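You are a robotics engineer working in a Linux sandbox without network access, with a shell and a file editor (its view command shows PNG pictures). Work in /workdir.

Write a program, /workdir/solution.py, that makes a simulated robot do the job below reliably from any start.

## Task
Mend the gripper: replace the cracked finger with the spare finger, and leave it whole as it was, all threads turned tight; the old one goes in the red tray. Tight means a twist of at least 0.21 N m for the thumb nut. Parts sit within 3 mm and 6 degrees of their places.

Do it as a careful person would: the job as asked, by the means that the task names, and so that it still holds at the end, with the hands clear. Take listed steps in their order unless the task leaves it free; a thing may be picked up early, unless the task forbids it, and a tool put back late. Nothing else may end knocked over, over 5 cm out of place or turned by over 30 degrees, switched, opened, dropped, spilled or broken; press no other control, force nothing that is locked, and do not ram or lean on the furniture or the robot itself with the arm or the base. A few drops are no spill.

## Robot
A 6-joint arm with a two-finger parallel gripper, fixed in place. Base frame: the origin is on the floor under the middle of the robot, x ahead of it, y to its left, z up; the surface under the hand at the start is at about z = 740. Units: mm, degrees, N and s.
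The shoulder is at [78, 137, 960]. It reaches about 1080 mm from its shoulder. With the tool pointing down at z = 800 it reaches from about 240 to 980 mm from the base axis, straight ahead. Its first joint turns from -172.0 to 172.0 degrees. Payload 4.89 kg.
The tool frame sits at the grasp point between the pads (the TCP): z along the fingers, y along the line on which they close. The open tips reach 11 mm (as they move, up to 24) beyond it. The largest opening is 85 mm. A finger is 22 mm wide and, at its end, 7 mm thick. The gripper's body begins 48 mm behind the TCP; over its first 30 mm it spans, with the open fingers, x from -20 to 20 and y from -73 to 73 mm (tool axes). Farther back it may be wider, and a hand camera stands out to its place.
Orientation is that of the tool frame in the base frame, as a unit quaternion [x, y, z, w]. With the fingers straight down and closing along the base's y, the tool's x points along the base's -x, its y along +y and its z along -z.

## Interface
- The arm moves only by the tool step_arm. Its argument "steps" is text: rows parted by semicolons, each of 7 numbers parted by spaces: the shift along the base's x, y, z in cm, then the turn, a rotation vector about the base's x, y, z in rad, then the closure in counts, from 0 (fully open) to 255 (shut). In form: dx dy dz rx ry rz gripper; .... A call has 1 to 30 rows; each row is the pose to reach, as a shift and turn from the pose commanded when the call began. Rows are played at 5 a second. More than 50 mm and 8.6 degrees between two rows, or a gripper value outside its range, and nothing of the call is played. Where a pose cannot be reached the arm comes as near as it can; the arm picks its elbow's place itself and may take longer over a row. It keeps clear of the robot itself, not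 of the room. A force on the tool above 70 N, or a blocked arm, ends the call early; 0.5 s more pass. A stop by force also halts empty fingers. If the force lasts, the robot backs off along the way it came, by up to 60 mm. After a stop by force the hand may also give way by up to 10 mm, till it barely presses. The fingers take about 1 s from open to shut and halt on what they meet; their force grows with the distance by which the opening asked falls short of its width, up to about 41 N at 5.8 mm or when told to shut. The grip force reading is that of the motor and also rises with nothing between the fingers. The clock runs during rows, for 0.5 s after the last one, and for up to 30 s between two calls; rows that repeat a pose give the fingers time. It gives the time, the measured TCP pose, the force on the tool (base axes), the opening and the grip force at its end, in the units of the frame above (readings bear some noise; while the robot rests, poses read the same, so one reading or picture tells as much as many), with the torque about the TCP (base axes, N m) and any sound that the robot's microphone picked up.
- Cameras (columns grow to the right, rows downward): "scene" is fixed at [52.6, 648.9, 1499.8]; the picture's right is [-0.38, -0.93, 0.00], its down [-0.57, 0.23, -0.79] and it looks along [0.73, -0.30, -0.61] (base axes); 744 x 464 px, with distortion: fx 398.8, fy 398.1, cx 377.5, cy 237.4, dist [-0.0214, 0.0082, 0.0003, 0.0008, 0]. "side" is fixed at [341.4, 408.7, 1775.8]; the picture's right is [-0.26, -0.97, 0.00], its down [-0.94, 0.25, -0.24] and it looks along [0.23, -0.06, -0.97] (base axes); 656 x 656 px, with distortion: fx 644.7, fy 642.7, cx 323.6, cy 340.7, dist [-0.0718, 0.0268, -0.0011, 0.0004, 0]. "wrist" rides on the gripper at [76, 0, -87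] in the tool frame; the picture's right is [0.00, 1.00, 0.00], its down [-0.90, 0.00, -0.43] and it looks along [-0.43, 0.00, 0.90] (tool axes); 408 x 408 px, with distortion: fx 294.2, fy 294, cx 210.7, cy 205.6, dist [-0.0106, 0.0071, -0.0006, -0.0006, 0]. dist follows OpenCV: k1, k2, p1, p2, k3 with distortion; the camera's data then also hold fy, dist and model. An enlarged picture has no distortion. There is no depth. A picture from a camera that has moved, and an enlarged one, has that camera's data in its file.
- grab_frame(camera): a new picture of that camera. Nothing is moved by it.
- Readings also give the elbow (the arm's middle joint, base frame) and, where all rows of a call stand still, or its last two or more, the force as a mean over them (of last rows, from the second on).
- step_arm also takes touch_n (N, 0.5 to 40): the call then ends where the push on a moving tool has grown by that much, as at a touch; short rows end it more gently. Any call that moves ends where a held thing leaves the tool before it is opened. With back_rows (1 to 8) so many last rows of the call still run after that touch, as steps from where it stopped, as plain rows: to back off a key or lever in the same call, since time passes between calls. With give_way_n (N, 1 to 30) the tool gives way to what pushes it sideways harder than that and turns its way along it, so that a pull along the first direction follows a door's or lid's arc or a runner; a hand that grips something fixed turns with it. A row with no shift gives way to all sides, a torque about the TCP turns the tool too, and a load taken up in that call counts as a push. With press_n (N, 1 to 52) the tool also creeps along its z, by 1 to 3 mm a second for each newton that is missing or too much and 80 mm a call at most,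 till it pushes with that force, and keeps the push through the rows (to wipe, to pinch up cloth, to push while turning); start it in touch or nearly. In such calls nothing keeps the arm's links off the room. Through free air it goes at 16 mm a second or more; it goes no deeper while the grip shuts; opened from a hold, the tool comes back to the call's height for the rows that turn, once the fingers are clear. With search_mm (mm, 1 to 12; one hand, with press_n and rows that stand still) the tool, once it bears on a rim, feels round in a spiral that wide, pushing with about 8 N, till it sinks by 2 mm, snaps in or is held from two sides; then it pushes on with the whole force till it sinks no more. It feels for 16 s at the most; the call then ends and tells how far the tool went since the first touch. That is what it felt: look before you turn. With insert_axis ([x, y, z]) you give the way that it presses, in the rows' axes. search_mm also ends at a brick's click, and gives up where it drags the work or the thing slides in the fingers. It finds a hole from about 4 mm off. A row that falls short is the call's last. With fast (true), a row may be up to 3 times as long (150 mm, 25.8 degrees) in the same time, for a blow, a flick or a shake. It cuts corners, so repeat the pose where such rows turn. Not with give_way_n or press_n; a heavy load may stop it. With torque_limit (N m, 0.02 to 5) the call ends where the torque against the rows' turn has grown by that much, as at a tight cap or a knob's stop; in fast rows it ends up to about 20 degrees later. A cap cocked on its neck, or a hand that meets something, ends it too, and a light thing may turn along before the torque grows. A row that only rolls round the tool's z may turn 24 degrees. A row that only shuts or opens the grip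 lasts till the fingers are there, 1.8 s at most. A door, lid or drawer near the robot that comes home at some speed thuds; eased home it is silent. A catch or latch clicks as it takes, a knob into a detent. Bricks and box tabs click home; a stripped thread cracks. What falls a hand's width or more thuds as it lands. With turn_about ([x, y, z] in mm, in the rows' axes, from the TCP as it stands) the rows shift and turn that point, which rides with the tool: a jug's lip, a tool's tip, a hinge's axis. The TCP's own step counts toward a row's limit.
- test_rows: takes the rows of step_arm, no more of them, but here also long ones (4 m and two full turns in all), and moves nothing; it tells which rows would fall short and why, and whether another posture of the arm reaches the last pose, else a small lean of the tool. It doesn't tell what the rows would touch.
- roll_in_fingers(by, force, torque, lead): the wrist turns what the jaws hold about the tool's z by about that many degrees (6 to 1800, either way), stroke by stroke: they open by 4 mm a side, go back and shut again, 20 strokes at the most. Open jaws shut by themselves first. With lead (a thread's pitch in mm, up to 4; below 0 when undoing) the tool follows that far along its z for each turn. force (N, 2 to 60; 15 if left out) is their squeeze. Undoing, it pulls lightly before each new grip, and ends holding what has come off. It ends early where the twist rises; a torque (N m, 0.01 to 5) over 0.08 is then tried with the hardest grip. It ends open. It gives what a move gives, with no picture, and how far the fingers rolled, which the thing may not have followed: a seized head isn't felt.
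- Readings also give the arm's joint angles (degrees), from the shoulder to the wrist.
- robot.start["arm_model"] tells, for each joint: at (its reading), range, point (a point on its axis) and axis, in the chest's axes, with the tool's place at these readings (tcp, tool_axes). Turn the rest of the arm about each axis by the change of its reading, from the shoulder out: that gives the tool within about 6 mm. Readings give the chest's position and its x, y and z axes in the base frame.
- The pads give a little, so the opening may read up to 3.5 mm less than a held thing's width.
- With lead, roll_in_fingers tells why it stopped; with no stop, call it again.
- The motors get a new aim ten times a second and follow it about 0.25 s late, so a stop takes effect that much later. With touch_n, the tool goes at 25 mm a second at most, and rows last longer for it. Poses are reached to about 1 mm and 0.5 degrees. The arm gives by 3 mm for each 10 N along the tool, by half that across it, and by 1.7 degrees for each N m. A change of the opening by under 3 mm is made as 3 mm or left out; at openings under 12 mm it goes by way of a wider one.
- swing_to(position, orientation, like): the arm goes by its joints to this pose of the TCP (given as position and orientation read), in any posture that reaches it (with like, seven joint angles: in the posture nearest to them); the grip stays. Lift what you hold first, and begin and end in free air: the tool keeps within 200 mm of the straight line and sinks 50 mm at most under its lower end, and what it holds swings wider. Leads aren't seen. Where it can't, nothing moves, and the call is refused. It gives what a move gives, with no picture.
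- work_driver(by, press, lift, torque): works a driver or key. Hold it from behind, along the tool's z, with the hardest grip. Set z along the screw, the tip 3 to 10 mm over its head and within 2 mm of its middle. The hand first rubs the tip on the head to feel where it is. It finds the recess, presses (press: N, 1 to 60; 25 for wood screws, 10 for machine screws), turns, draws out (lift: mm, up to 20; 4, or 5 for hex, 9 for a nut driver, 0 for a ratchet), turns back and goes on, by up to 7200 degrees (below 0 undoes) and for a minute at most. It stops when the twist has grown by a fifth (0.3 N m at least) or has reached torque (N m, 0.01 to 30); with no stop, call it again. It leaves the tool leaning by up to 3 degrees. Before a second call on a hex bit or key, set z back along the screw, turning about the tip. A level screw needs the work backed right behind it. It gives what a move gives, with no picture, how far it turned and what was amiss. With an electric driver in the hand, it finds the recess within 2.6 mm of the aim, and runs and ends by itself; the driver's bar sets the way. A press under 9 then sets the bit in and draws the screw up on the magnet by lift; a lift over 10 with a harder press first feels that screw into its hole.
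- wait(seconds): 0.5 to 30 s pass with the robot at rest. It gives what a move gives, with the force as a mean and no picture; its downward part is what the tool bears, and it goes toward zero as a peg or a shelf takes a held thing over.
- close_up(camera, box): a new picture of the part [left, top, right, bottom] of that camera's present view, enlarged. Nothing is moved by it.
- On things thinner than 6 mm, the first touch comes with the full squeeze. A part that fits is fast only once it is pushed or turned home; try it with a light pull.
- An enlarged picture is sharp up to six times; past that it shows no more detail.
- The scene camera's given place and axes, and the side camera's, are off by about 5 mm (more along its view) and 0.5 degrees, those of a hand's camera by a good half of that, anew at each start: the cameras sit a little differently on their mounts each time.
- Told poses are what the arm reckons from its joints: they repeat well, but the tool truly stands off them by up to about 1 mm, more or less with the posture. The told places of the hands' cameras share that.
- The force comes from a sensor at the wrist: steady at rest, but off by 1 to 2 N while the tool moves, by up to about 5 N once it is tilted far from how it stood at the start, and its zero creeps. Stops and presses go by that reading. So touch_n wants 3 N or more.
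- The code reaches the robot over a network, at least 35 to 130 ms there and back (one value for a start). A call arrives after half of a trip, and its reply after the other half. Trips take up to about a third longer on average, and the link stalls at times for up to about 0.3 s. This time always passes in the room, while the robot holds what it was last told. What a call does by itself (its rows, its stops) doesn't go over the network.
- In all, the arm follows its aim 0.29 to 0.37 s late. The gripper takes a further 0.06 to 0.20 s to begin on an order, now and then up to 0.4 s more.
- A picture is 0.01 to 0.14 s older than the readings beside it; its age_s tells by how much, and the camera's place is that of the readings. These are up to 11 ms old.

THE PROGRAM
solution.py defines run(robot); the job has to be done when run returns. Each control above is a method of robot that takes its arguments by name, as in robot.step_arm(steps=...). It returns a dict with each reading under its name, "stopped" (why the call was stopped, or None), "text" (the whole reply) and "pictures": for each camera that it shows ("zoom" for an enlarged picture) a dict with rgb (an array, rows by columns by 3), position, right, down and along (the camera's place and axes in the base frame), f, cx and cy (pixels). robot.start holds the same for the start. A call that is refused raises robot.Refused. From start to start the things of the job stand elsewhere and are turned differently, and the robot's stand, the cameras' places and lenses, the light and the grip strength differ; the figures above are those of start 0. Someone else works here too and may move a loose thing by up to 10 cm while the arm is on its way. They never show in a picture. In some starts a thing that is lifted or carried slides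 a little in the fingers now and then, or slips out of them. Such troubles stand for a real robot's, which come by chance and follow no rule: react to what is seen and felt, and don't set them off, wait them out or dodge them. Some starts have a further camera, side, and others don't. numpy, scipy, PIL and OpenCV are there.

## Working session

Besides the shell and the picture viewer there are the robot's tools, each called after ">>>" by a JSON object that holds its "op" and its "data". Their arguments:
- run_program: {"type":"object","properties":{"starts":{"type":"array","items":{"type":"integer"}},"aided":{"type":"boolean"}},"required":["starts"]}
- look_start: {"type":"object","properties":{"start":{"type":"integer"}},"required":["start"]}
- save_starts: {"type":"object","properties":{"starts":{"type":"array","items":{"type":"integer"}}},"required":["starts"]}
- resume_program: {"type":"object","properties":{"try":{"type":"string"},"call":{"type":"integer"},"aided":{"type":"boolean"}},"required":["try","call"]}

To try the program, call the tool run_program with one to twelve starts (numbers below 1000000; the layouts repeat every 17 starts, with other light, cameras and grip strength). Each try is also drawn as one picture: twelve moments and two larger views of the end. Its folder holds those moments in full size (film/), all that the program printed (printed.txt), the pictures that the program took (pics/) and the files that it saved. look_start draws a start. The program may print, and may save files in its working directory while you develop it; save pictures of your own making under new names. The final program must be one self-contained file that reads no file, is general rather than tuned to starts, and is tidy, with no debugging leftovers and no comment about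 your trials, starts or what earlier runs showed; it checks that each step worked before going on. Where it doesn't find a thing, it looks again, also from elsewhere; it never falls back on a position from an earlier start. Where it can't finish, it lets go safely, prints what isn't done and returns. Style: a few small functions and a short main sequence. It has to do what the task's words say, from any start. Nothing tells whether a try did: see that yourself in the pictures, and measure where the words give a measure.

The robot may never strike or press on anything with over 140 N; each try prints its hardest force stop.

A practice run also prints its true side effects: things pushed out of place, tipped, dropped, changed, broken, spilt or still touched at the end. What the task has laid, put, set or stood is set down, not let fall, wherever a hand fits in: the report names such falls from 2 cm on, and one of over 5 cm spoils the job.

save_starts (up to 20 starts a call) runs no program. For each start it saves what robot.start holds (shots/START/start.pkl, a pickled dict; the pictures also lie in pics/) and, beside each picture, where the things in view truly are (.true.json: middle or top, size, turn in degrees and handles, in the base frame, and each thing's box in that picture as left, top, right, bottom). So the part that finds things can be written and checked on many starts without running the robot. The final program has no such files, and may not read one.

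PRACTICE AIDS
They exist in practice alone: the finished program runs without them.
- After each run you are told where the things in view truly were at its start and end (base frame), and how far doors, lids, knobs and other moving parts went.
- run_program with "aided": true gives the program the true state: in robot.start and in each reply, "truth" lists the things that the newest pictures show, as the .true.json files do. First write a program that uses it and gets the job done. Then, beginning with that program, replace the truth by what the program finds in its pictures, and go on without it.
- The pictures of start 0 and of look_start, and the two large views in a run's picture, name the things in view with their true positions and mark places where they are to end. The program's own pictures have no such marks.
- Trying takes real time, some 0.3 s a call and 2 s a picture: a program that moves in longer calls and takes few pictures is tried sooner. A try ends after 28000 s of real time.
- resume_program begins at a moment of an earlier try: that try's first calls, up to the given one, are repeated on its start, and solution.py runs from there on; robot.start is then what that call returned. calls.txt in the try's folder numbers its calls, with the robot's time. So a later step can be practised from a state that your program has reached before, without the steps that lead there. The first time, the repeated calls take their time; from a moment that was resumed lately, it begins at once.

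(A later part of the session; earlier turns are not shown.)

View /workdir/v/m_scene0.png

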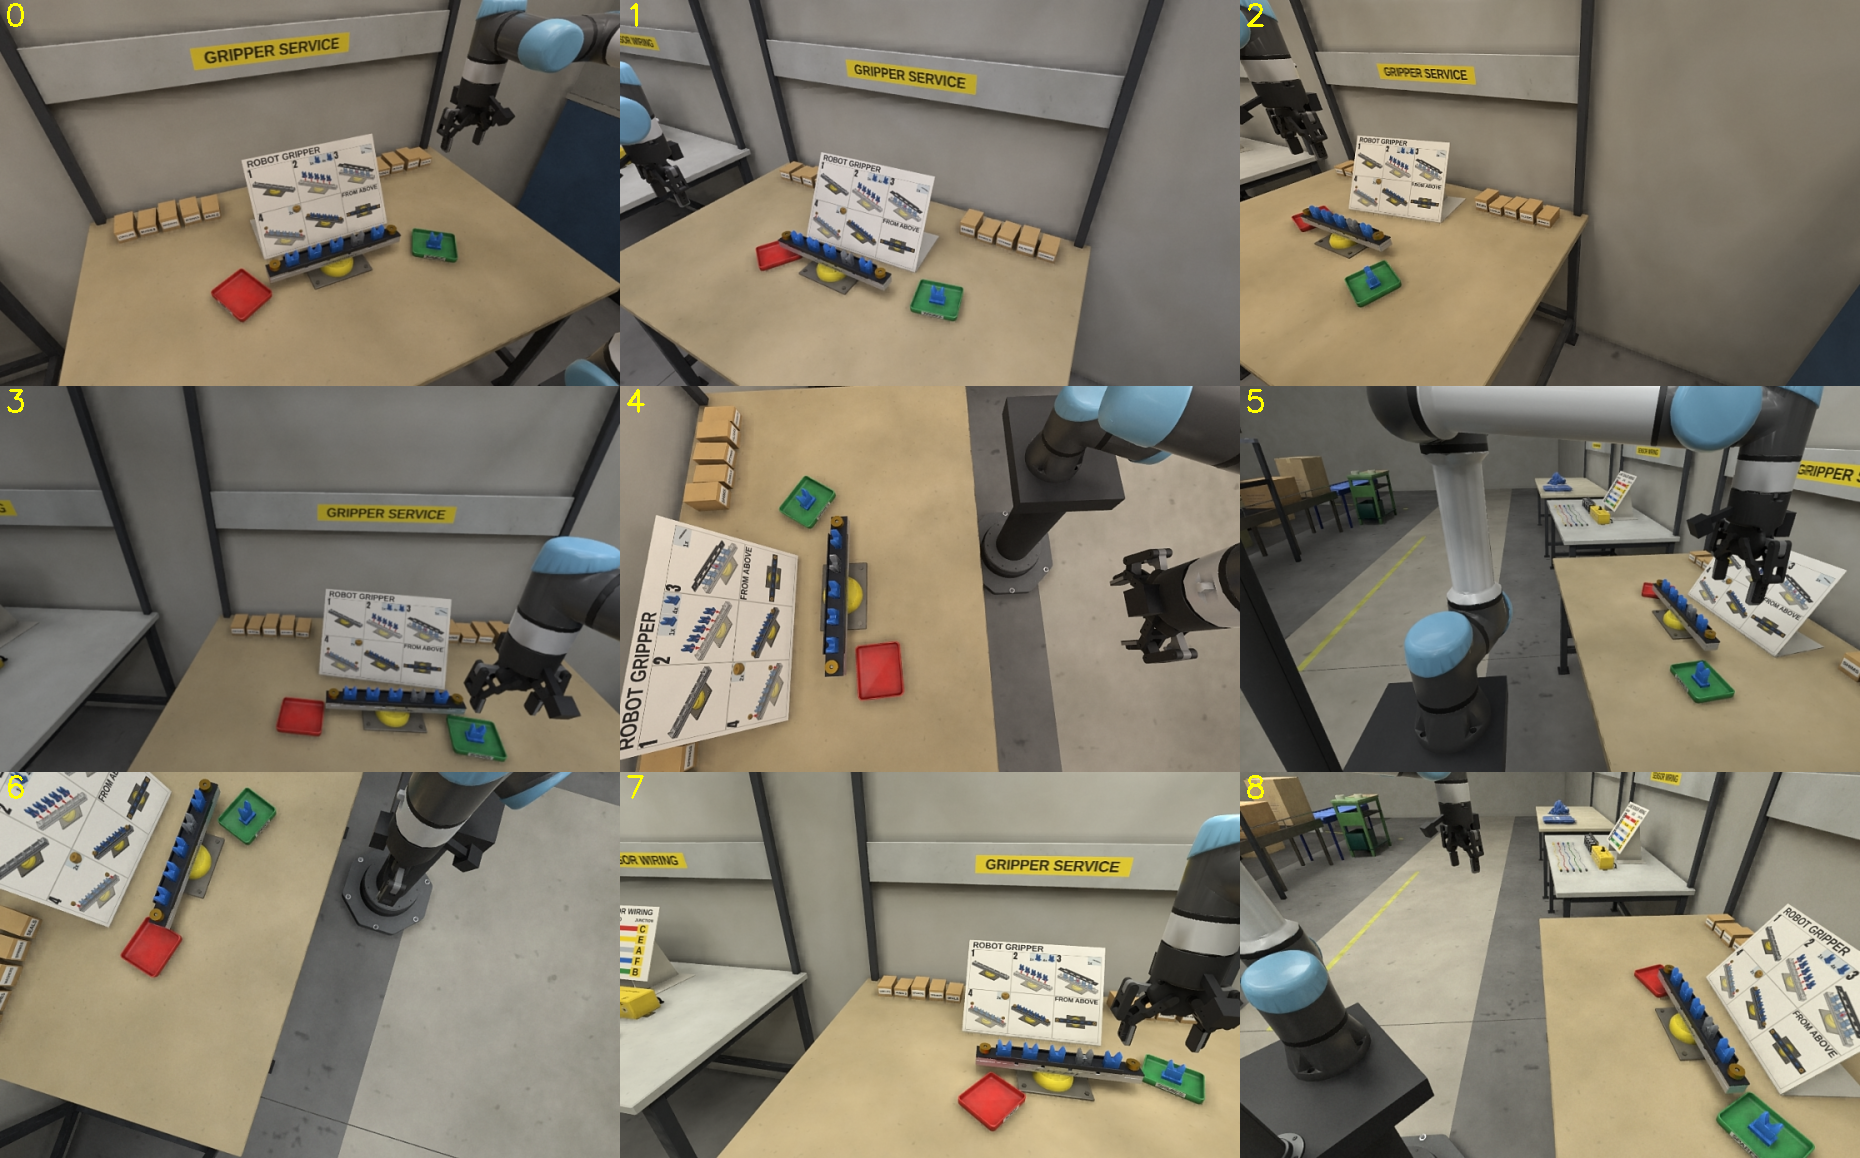

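View /workdir/v/m_scene1.png

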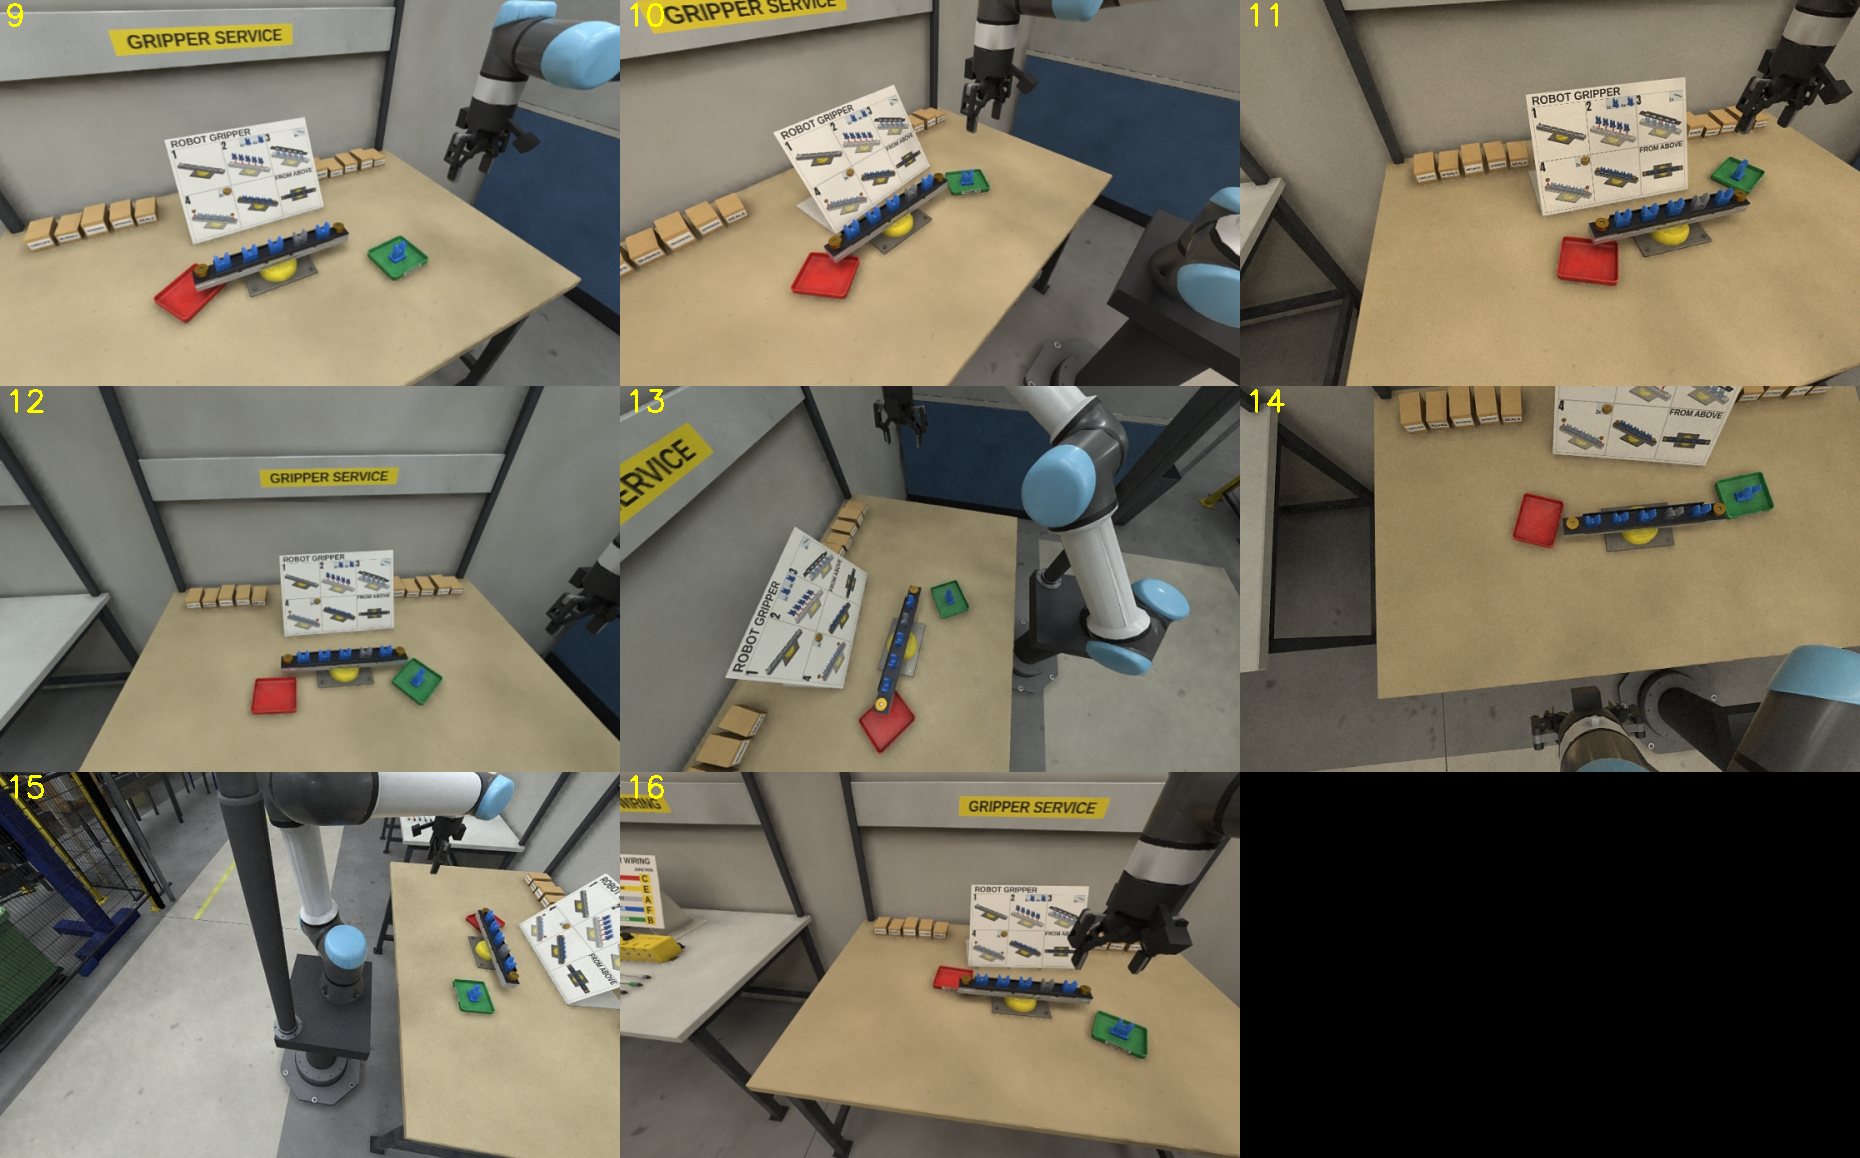

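View /workdir/v/m_side0.png

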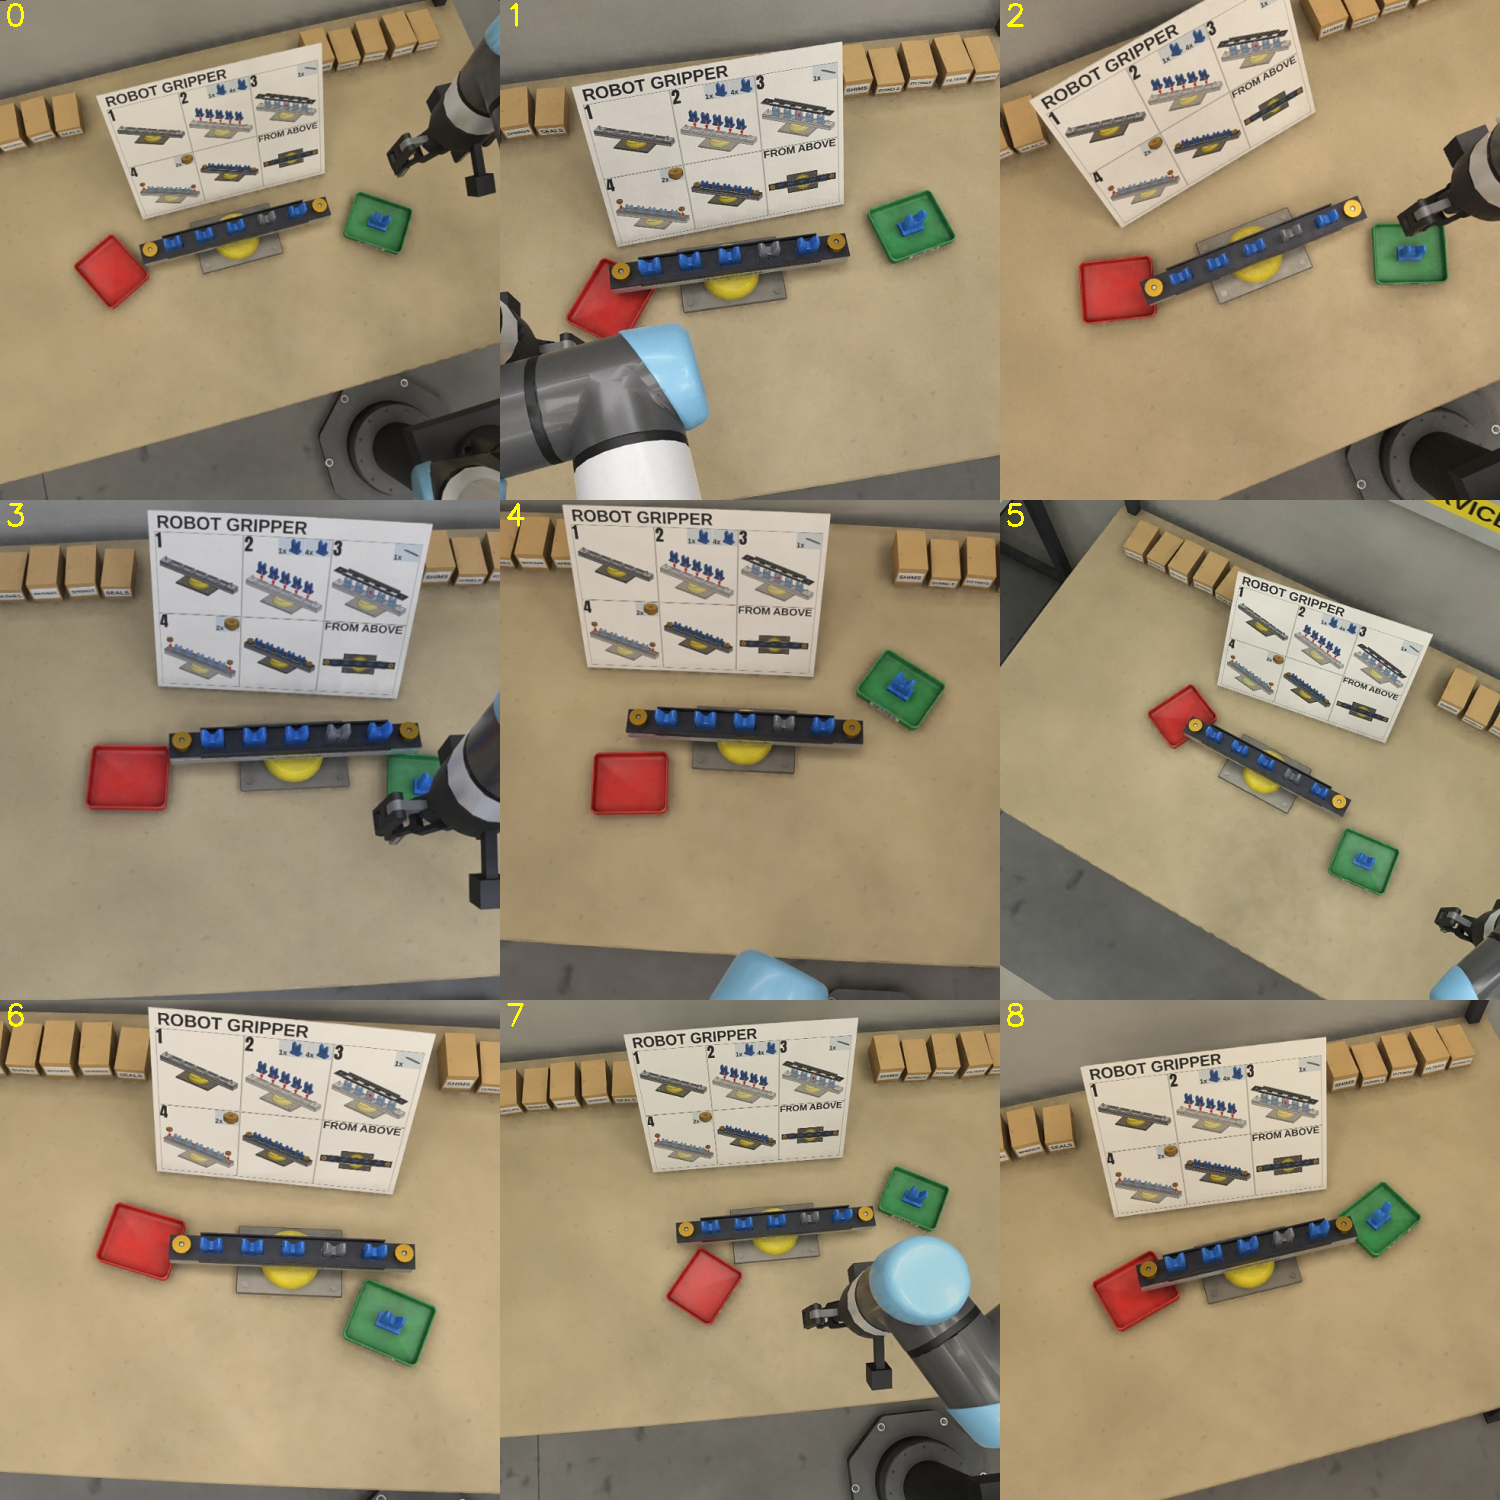

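View /workdir/v/m_side1.png

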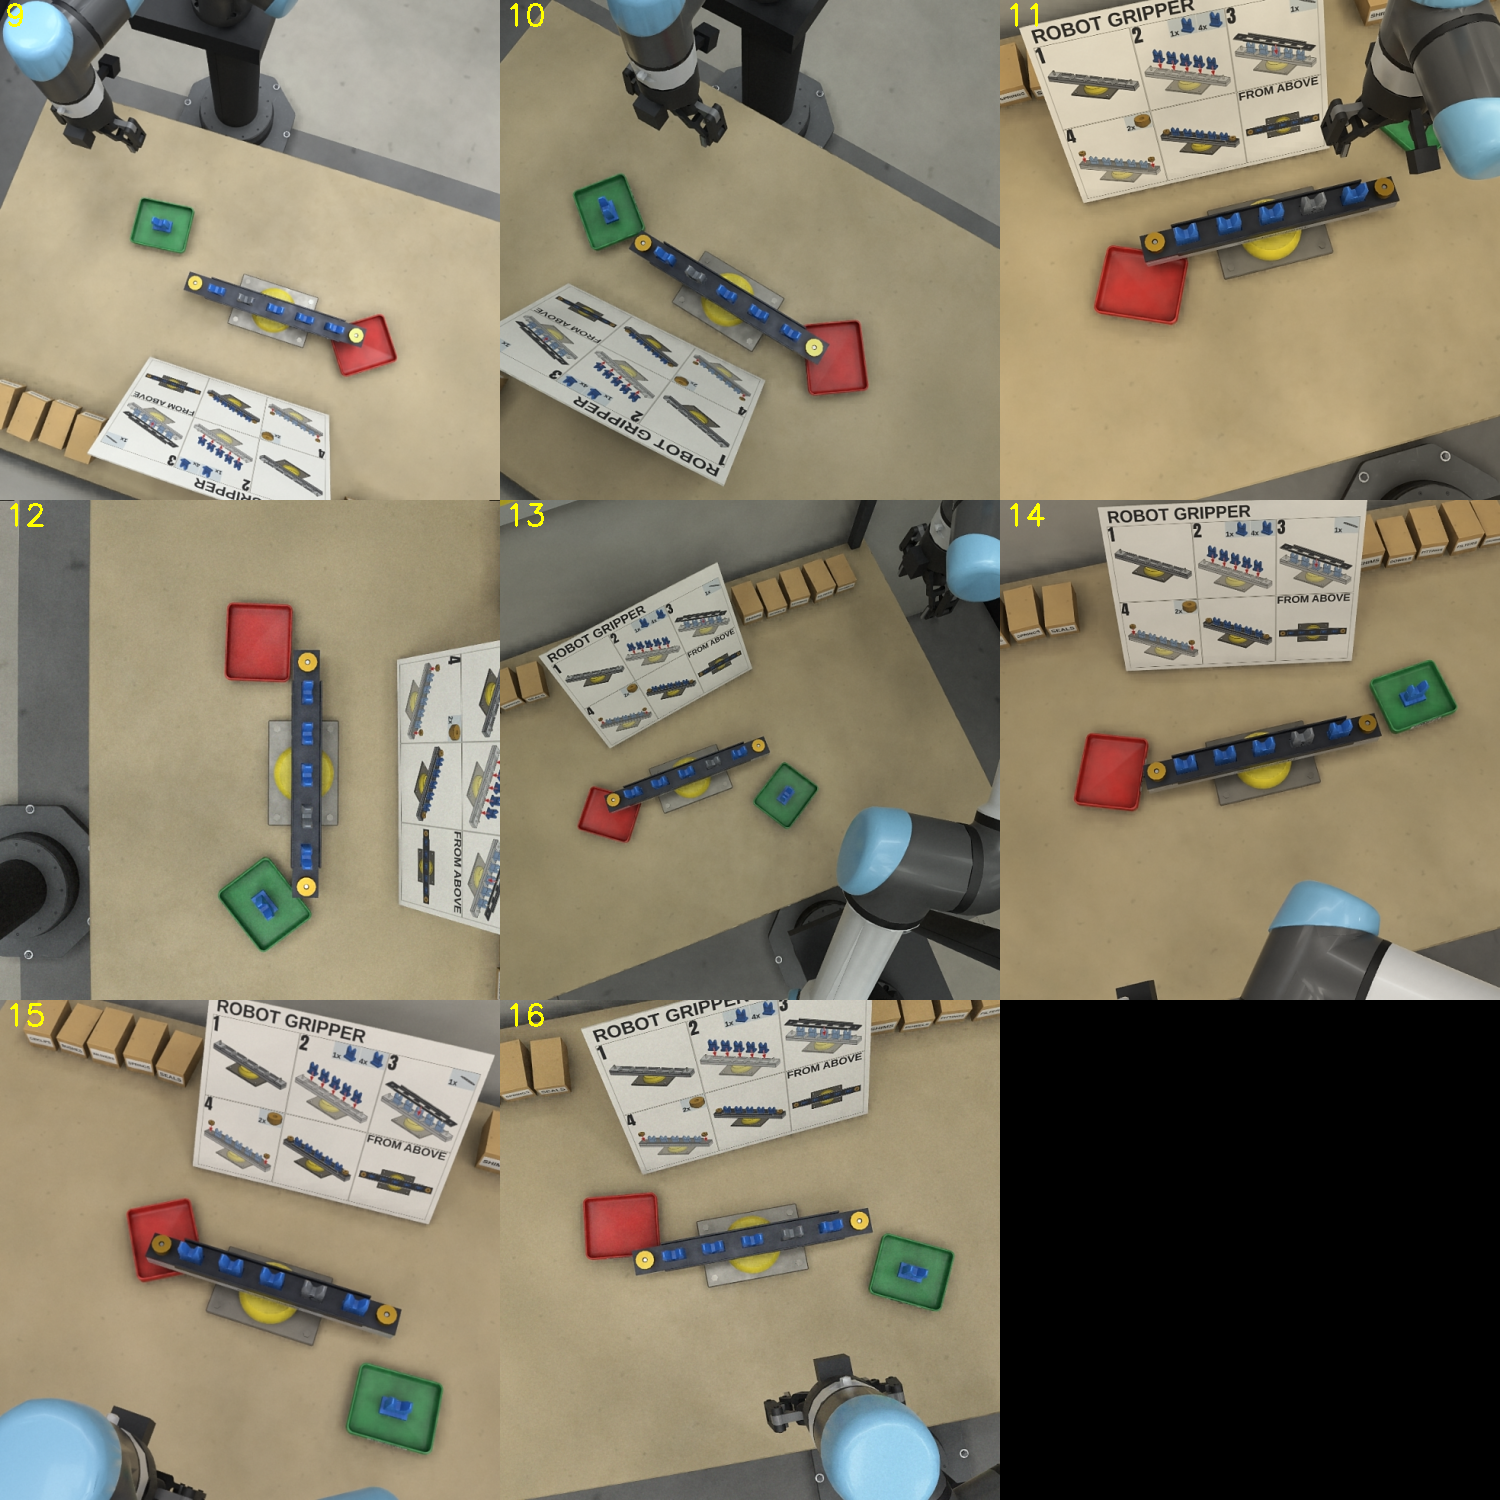

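```bash
cd /workdir; cat > solution.py <<'E'
import numpy as np, cv2, pickle
from scipy.spatial.transform import Rotation as Rot

def tool_down(yaw):
    return Rot.from_euler('z', yaw, degrees=True) * Rot.from_quat([0,1,0,0])

class Arm:
    def __init__(s, robot):
        s.r=robot; s.last=robot.start
        s.p=np.array(robot.start['position'],float); s.R=Rot.from_quat(robot.start['orientation']); s.g=0
    def move(s,p,R=None,g=None,step=40,**kw):
        p=np.array(p,float); R=s.R if R is None else R; g=s.g if g is None else g
        d=p-s.p; rv=(R*s.R.inv()).as_rotvec()
        n=max(1,int(np.ceil(max(np.linalg.norm(d)/step,np.degrees(np.linalg.norm(rv))/8))))
        rows=['%.3f %.3f %.3f %.5f %.5f %.5f %d'%(*(d*k/n/10),*(rv*k/n),g) for k in range(1,n+1)]
        s.last=s.r.step_arm(steps='; '.join(rows),**kw)
        s.p=p; s.R=R; s.g=g
        print(s.last['text'])
        return s.last

def run(robot):
    a=Arm(robot)
    out={}
    def keep(name,res):
        for k,v in res['pictures'].items():
            out[name+'_'+k]=v
            cv2.imwrite(f'x_{name}_{k}.png',v['rgb'][:,:,::-1])
    r=robot.close_up(camera='side',box=[120,50,440,290]); print(r.keys(), r['text']); keep('leaf',r)
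    r=robot.close_up(camera='scene',box=[410,255,490,315]); keep('sc',r)
    r=a.move([620,285,930],tool_down(0)); print(r.keys(), r['pictures'].keys()); keep('a',r)
    keep('az',robot.close_up(camera='wrist',box=[100,80,320,300]))
    r=a.move([620,172,880]); keep('b',r)
    keep('bz',robot.close_up(camera='wrist',box=[130,130,290,290]))
    R=Rot.from_euler('y',-35,degrees=True)*tool_down(0)
    r=a.move([560,200,880],R); keep('c',r)
    keep('cz',robot.close_up(camera='wrist',box=[80,100,330,350]))
    r=a.move([580,42,900],tool_down(0)); 
    r=a.move([580,42,850],tool_down(0)); keep('d',r)
    keep('dz',robot.close_up(camera='wrist',box=[130,130,290,290]))
    pickle.dump(out,open('x.pkl','wb'))
E
```

```text
(no output)
```

>>> {"op": "run_program", "data": {"starts": [0], "aided": true}}

```text
start 0: the program ran to its end; ended at 10 s after 11 calls; force stops 0; side effects: none; picture: runs/002_start0/film.png
truly, at the start (base frame, mm): blue finger middle [640.0, 480.0, 820.0], turned -90.0 degrees; blue finger middle [640.0, 415.0, 820.0], turned -90.0 degrees; blue finger middle [640.0, 350.0, 820.0], turned -90.0 degrees; spare finger middle [589.0, 42.0, 772.0], turned -125.0 degrees; blue finger middle [640.0, 220.0, 820.0], turned -90.0 degrees; keeper plate middle [640.0, 350.0, 809.0], turned -90.0 degrees; thumb nut middle [640.0, 528.0, 815.0], turned -90.0 degrees; thumb nut middle [640.0, 172.0, 815.0], turned -90.0 degrees; cracked finger middle [640.0, 285.0, 820.0], turned -90.0 degrees; red tray top [636.0, 627.0, 744.0], turned -152.0 degrees; green tray middle [589.0, 42.0, 750.0], turned -125.0 degrees
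truly, at the end (base frame, mm): blue finger middle [640.0, 480.0, 820.0], turned -90.0 degrees; blue finger middle [640.0, 415.0, 820.0], turned -90.0 degrees; blue finger middle [640.0, 350.0, 820.0], turned -90.0 degrees; spare finger middle [589.0, 42.0, 772.0], turned -125.0 degrees; blue finger middle [640.0, 220.0, 820.0], turned -90.0 degrees; keeper plate middle [640.0, 350.0, 809.0], turned -90.0 degrees; thumb nut middle [640.0, 528.0, 815.0], turned -90.0 degrees; thumb nut middle [640.0, 172.0, 815.0], turned -90.0 degrees; cracked finger middle [640.0, 285.0, 820.0], turned -90.0 degrees; red tray top [636.0, 627.0, 744.0], turned -152.0 degrees; green tray middle [589.0, 42.0, 750.0], turned -125.0 degrees; leaflet middle [831.0, 328.0, 873.0], turned -90.0 degrees
and cy of its own', 'truth', 'pictures']) 2.01 times; it has an f, cx and cy of its own
time_s: 2.9
position: [619.7, 285.2, 929.8]
orientation: [-0.001, 1.0, -0.001, -0.001]
ft_force: [0.0, -0.2, 0.3]
moment: [0.02, 0.0, 0.0]
gripper_width: 85.1
grasp_force: 0.1
joint angles: [14.7, 22.9, 0.0, 94.3, 117.1, 90.1, 14.6]
elbow: [218.1, 49.0, 1351.0]
joints allow a turn about the tool's z of: [160.0, -190.0]
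chest position: [-0.2, 0.0, 959.9]
chest axes: [[1.0, 0.0001, 0.0], [-0.0001, 1.0, 0.0], [0.0, 0.0, 1.0]]
dict_keys(['stopped', 'text', 'time_s', 'position', 'orientation', 'ft_force', 'moment', 'gripper_width', 'grasp_force', 'joint angles', 'elbow', "joints allow a turn about the tool's z of", 'chest position', 'chest axes', 'truth', 'pictures']) dict_keys([])
time_s: 4.6
position: [620.1, 172.1, 880.3]
orientation: [-0.001, 1.0, 0.001, -0.001]
ft_force: [0.2, 0.2, 0.6]
moment: [-0.05, 0.04, -0.01]
gripper_width: 85.1
grasp_force: 0.1
joint angles: [3.8, 21.4, 0.0, 105.1, 126.4, 89.9, 3.7]
elbow: [214.9, 17.1, 1356.1]
joints allow a turn about the tool's z of: [170.0, -170.0]
chest position: [-0.2, -0.1, 959.9]
chest axes: [[1.0, -0.0001, 0.0], [0.0001, 1.0, 0.0], [0.0, 0.0, 1.0]]
time_s: 6.5
position: [560.3, 199.9, 880.7]
orientation: [-0.001, 0.953, 0.002, 0.302]
ft_force: [-0.5, -0.4, -1.6]
moment: [0.03, -0.18, 0.02]
gripper_width: 85.1
grasp_force: 0.1
joint angles: [9.9, 16.8, 0.0, 135.1, 186.6, 95.5, 8.2]
elbow: [180.0, 27.9, 1367.1]
joints allow a turn about the tool's z of: [160.0, -180.0]
chest position: [-0.3, 0.0, 959.9]
chest axes: [[1.0, 0.0, 0.0], [0.0, 1.0, 0.0], [0.0, 0.0, 1.0]]
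time_s: 8.4
position: [579.5, 42.4, 900.3]
orientation: [0.002, 1.0, 0.0, 0.001]
ft_force: [0.1, 0.1, -0.4]
moment: [-0.05, 0.01, -0.01]
gripper_width: 85.1
grasp_force: 0.0
joint angles: [-10.3, 12.0, 0.0, 114.6, 126.7, 89.9, -10.0]
elbow: [147.8, -8.8, 1376.1]
joints allow a turn about the tool's z of: [180.0, -160.0]
chest position: [-0.1, -0.1, 959.9]
chest axes: [[1.0, -0.0001, -0.0001], [0.0001, 1.0, 0.0001], [0.0001, -0.0001, 1.0]]
time_s: 9.6
position: [580.1, 42.3, 849.8]
orientation: [0.002, 1.0, -0.001, 0.001]
ft_force: [0.2, 0.0, 0.0]
moment: [-0.01, 0.03, -0.02]
gripper_width: 85.1
grasp_force: 0.1
joint angles: [-10.2, 17.0, 0.0, 117.5, 134.6, 90.1, -9.9]
elbow: [183.9, -15.1, 1366.1]
joints allow a turn about the tool's z of: [180.0, -160.0]
chest position: [-0.1, 0.0, 959.9]
chest axes: [[1.0, 0.0, -0.0001], [0.0, 1.0, 0.0], [0.0001, 0.0, 1.0]]
```

```bash
cd /workdir; ls -R runs/002_start0; cat runs/002_start0/calls.txt; head -30 runs/002_start0/printed.txt; ls
```

```text
runs/002_start0:
calls.txt
film
film.png
pics
printed.txt
solution.py
x.pkl
x_az_zoom.png
x_bz_zoom.png
x_cz_zoom.png
x_dz_zoom.png
x_leaf_zoom.png
x_sc_zoom.png

runs/002_start0/film:
00_0s.png
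01_0s.png
02_0s.png
03_6s.png
04_6s.png
05_6s.png
06_6s.png
07_6s.png
08_6s.png
09_10s.png
10_10s.png
11_10s.png

runs/002_start0/pics:
000_scene.json
000_scene.png
000_side.json
000_side.png
000_wrist.json
000_wrist.png
001_zoom.json
001_zoom.png
002_zoom.json
002_zoom.png
004_zoom.json
004_zoom.png
006_zoom.json
006_zoom.png
009_zoom.json
009_zoom.png
012_zoom.json
012_zoom.png
1 0.1 s close_up
2 0.3 s close_up
3 2.9 s step_arm
4 3.0 s close_up
5 4.6 s step_arm
6 4.7 s close_up
7 6.5 s step_arm
8 6.7 s close_up
9 8.4 s step_arm
10 9.6 s step_arm
11 9.7 s close_up
dict_keys(['stopped', 'text', '2.01 times; it has an f, cx and cy of its own', 'truth', 'pictures']) 2.01 times; it has an f, cx and cy of its own
time_s: 2.9
position: [619.7, 285.2, 929.8]
orientation: [-0.001, 1.0, -0.001, -0.001]
ft_force: [0.0, -0.2, 0.3]
moment: [0.02, 0.0, 0.0]
gripper_width: 85.1
grasp_force: 0.1
joint angles: [14.7, 22.9, 0.0, 94.3, 117.1, 90.1, 14.6]
elbow: [218.1, 49.0, 1351.0]
joints allow a turn about the tool's z of: [160.0, -190.0]
chest position: [-0.2, 0.0, 959.9]
chest axes: [[1.0, 0.0001, 0.0], [-0.0001, 1.0, 0.0], [0.0, 0.0, 1.0]]
dict_keys(['stopped', 'text', 'time_s', 'position', 'orientation', 'ft_force', 'moment', 'gripper_width', 'grasp_force', 'joint angles', 'elbow', "joints allow a turn about the tool's z of", 'chest position', 'chest axes', 'truth', 'pictures']) dict_keys([])
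time_s: 4.6
position: [620.1, 172.1, 880.3]
orientation: [-0.001, 1.0, 0.001, -0.001]
ft_force: [0.2, 0.2, 0.6]
moment: [-0.05, 0.04, -0.01]
gripper_width: 85.1
grasp_force: 0.1
joint angles: [3.8, 21.4, 0.0, 105.1, 126.4, 89.9, 3.7]
elbow: [214.9, 17.1, 1356.1]
joints allow a turn about the tool's z of: [170.0, -170.0]
chest position: [-0.2, -0.1, 959.9]
chest axes: [[1.0, -0.0001, 0.0], [0.0001, 1.0, 0.0], [0.0, 0.0, 1.0]]
time_s: 6.5
position: [560.3, 199.9, 880.7]
orientation: [-0.001, 0.953, 0.002, 0.302]
ft_force: [-0.5, -0.4, -1.6]
ana0.py
mont.py
pics
runs
shots
solution.py
start0
v
```

View /workdir/runs/002_start0/x_leaf_zoom.png

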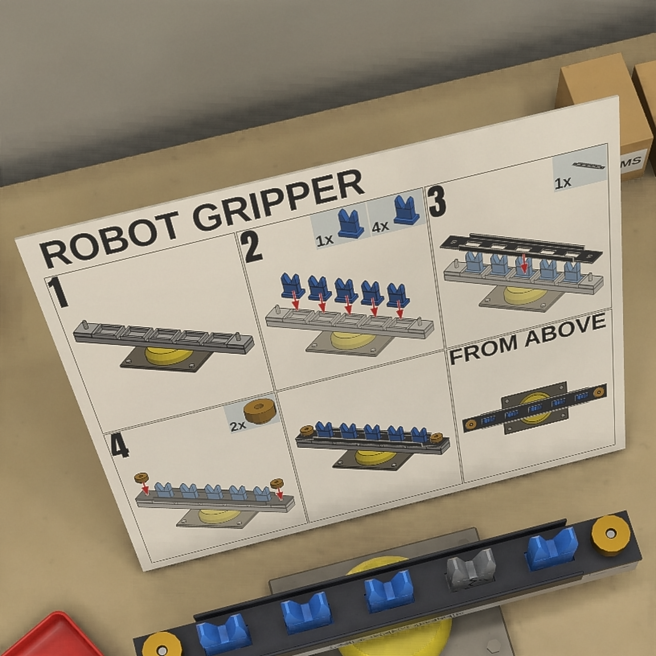

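```bash
cd /workdir; python -c "
import cv2,numpy as np
d='runs/002_start0/'
ims=[cv2.imread(d+f'x_{n}_zoom.png') for n in ('az','bz','cz','dz')]
print([i.shape for i in ims])
ims=[cv2.resize(i,(700,700),interpolation=cv2.INTER_CUBIC) for i in ims]
cv2.imwrite('v/a.png',np.vstack([np.hstack(ims[:2]),np.hstack(ims[2:])]))
"; cat runs/002_start0/pics/004_zoom.json; echo; cat runs/002_start0/pics/001_zoom.json
```

```text
[(408, 408, 3), (408, 408, 3), (408, 408, 3), (408, 408, 3)]
{"position": [543.3, 285.7, 1017.0], "right": [-0.0027, 1.0, -0.0013], "down": [0.9032, 0.003, 0.4293], "along": [0.4293, 0.0, -0.9032], "f": 543.9, "cx": 205.0, "cy": 232.7, "age_s": 0.094}
{"position": [341.4, 408.7, 1775.8], "right": [-0.2611, -0.9653, 0.0], "down": [-0.9378, 0.2536, -0.2371], "along": [0.2289, -0.0619, -0.9715], "f": 1298.2, "cx": 418.1, "cy": 678.3, "age_s": 0.105}
```

View /workdir/v/a.png

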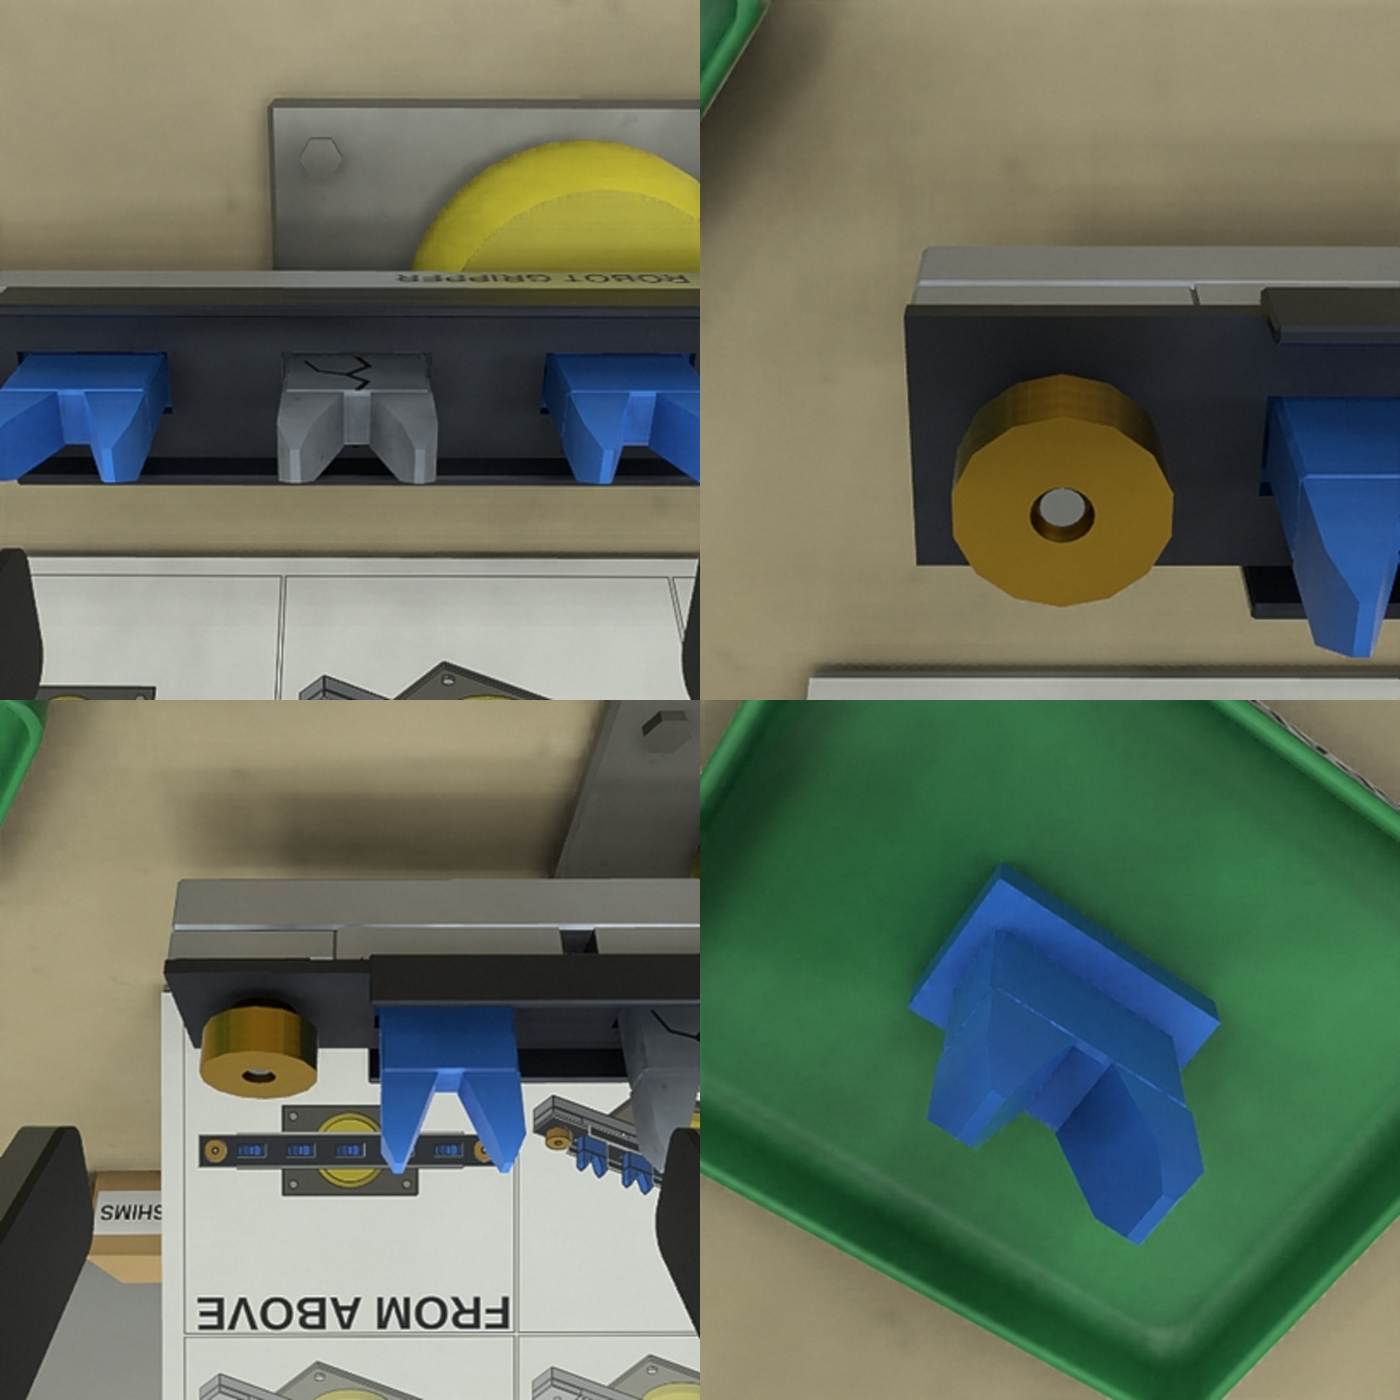

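```bash
cd /workdir; cat > lib0.py <<'E'
import numpy as np, cv2, pickle
from scipy.spatial.transform import Rotation as Rot

def tool_down(yaw):
    return Rot.from_euler('z', yaw, degrees=True) * Rot.from_quat([0,1,0,0])
def yaw_of(q):
    m=Rot.from_quat(q).as_matrix(); return np.degrees(np.arctan2(-m[1,0],-m[0,0]))
OUT={}
def show(tag,r):
    extra={k:v for k,v in r.items() if k not in ('text','time_s','position','orientation','ft_force','moment','gripper_width','grasp_force','joint angles','elbow','chest position','chest axes','truth','pictures','stopped',"joints allow a turn about the tool's z of",'arm_model')}
    print(tag,'t',r['time_s'],'p',r['position'],'yaw %.1f'%yaw_of(r['orientation']),'F',r['ft_force'],'M',r['moment'],'w',r['gripper_width'],'gf',r['grasp_force'],'stop',r['stopped'],extra)
def truth(r,*names):
    t=r['truth']
    t=t['things'] if isinstance(t,dict) else t
    for x in t:
        if x['name'] in names: print('     T',{k:v for k,v in x.items() if k not in('box','size')})
class Arm:
    def __init__(s, robot, g=0):
        s.r=robot; s.last=robot.start; s.g=g; s.sync()
    def sync(s):
        s.p=np.array(s.last['position'],float); s.R=Rot.from_quat(s.last['orientation'])
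    def move(s,p=None,R=None,g=None,step=40,hold=0,**kw):
        p=s.p if p is None else np.array(p,float); R=s.R if R is None else R; g=s.g if g is None else g
        d=p-s.p; rv=(R*s.R.inv()).as_rotvec()
        n=max(1,int(np.ceil(max(np.linalg.norm(d)/step,np.degrees(np.linalg.norm(rv))/8))))
        rows=['%.3f %.3f %.3f %.5f %.5f %.5f %d'%(*(d*k/n/10),*(rv*k/n),g) for k in range(1,n+1)]
        rows+=rows[-1:]*hold
        s.last=s.r.step_arm(steps='; '.join(rows),**kw)
        s.p=p; s.R=R; s.g=g
        if s.last['stopped'] or kw: s.sync()
        show('move %s g%d'%(p,g),s.last)
        return s.last
    def roll(s,**kw):
        s.last=s.r.roll_in_fingers(**kw); s.sync(); show('roll %s'%kw,s.last); return s.last
    def pic(s,name,cam='wrist',box=None):
        r=s.r.close_up(camera=cam,box=box) if box else s.r.grab_frame(camera=cam)
        for k,v in r['pictures'].items():
            OUT[name]=dict(v,pose=(s.last['position'],s.last['orientation']),width=s.last['gripper_width'],truth=r.get('truth'))
            cv2.imwrite(f'x_{name}.png',v['rgb'][:,:,::-1])
        pickle.dump(OUT,open('x.pkl','wb'))
        return r
    def picat(s,name,cam,P,half):
        c=s.r.start['pictures'][cam] if cam in s.r.start['pictures'] else CAMS[cam]
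        d=np.array(P)-c['position']; z=d@c['along']
        u=c['cx']+c['f']*(d@c['right'])/z; v=c['cy']+c['f']*(d@c['down'])/z
        return s.pic(name,cam,[int(u-half),int(v-half),int(u+half),int(v+half)])
CAMS={'scene':{"position": [52.6, 648.9, 1499.8], "right": [-0.3767, -0.9263, 0.0], "down": [-0.5692, 0.2314, -0.789], "along": [0.7309, -0.2972, -0.6144], "f": 398.8, "cx": 377.5, "cy": 237.4},'side':{"position": [341.4, 408.7, 1775.8], "right": [-0.2611, -0.9653, 0.0], "down": [-0.9378, 0.2536, -0.2371], "along": [0.2289, -0.0619, -0.9715], "f": 644.7, "cx": 323.6, "cy": 340.7}}
E
cat > e1.py <<'E'
def run(robot):
    a=Arm(robot)
    a.move([640,172,950],tool_down(90))
    for g in (0,50,100,130,160,200,255):
        a.move(g=g); a.pic(f'g{g}')
    a.move(g=125)
    a.move([640,172,860])
    a.move([640,172,833],step=10)
    a.pic('n0'); a.picat('n0s','scene',[640,172,830],40)
    r=a.roll(by=-90,lead=-1); print(r['text'])
    truth(a.pic('n1'),'thumb nut'); a.picat('n1s','scene',[640,172,830],40)
    r=a.roll(by=-360,lead=-1); print(r['text'])
    truth(a.pic('n2'),'thumb nut'); a.picat('n2s','scene',[640,172,830],40)
    r=a.roll(by=-720,lead=-1); print(r['text'])
    truth(a.pic('n3'),'thumb nut'); a.picat('n3s','scene',[640,172,830],40)
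E
cat lib0.py e1.py > solution.py
```

```text
(no output)
```

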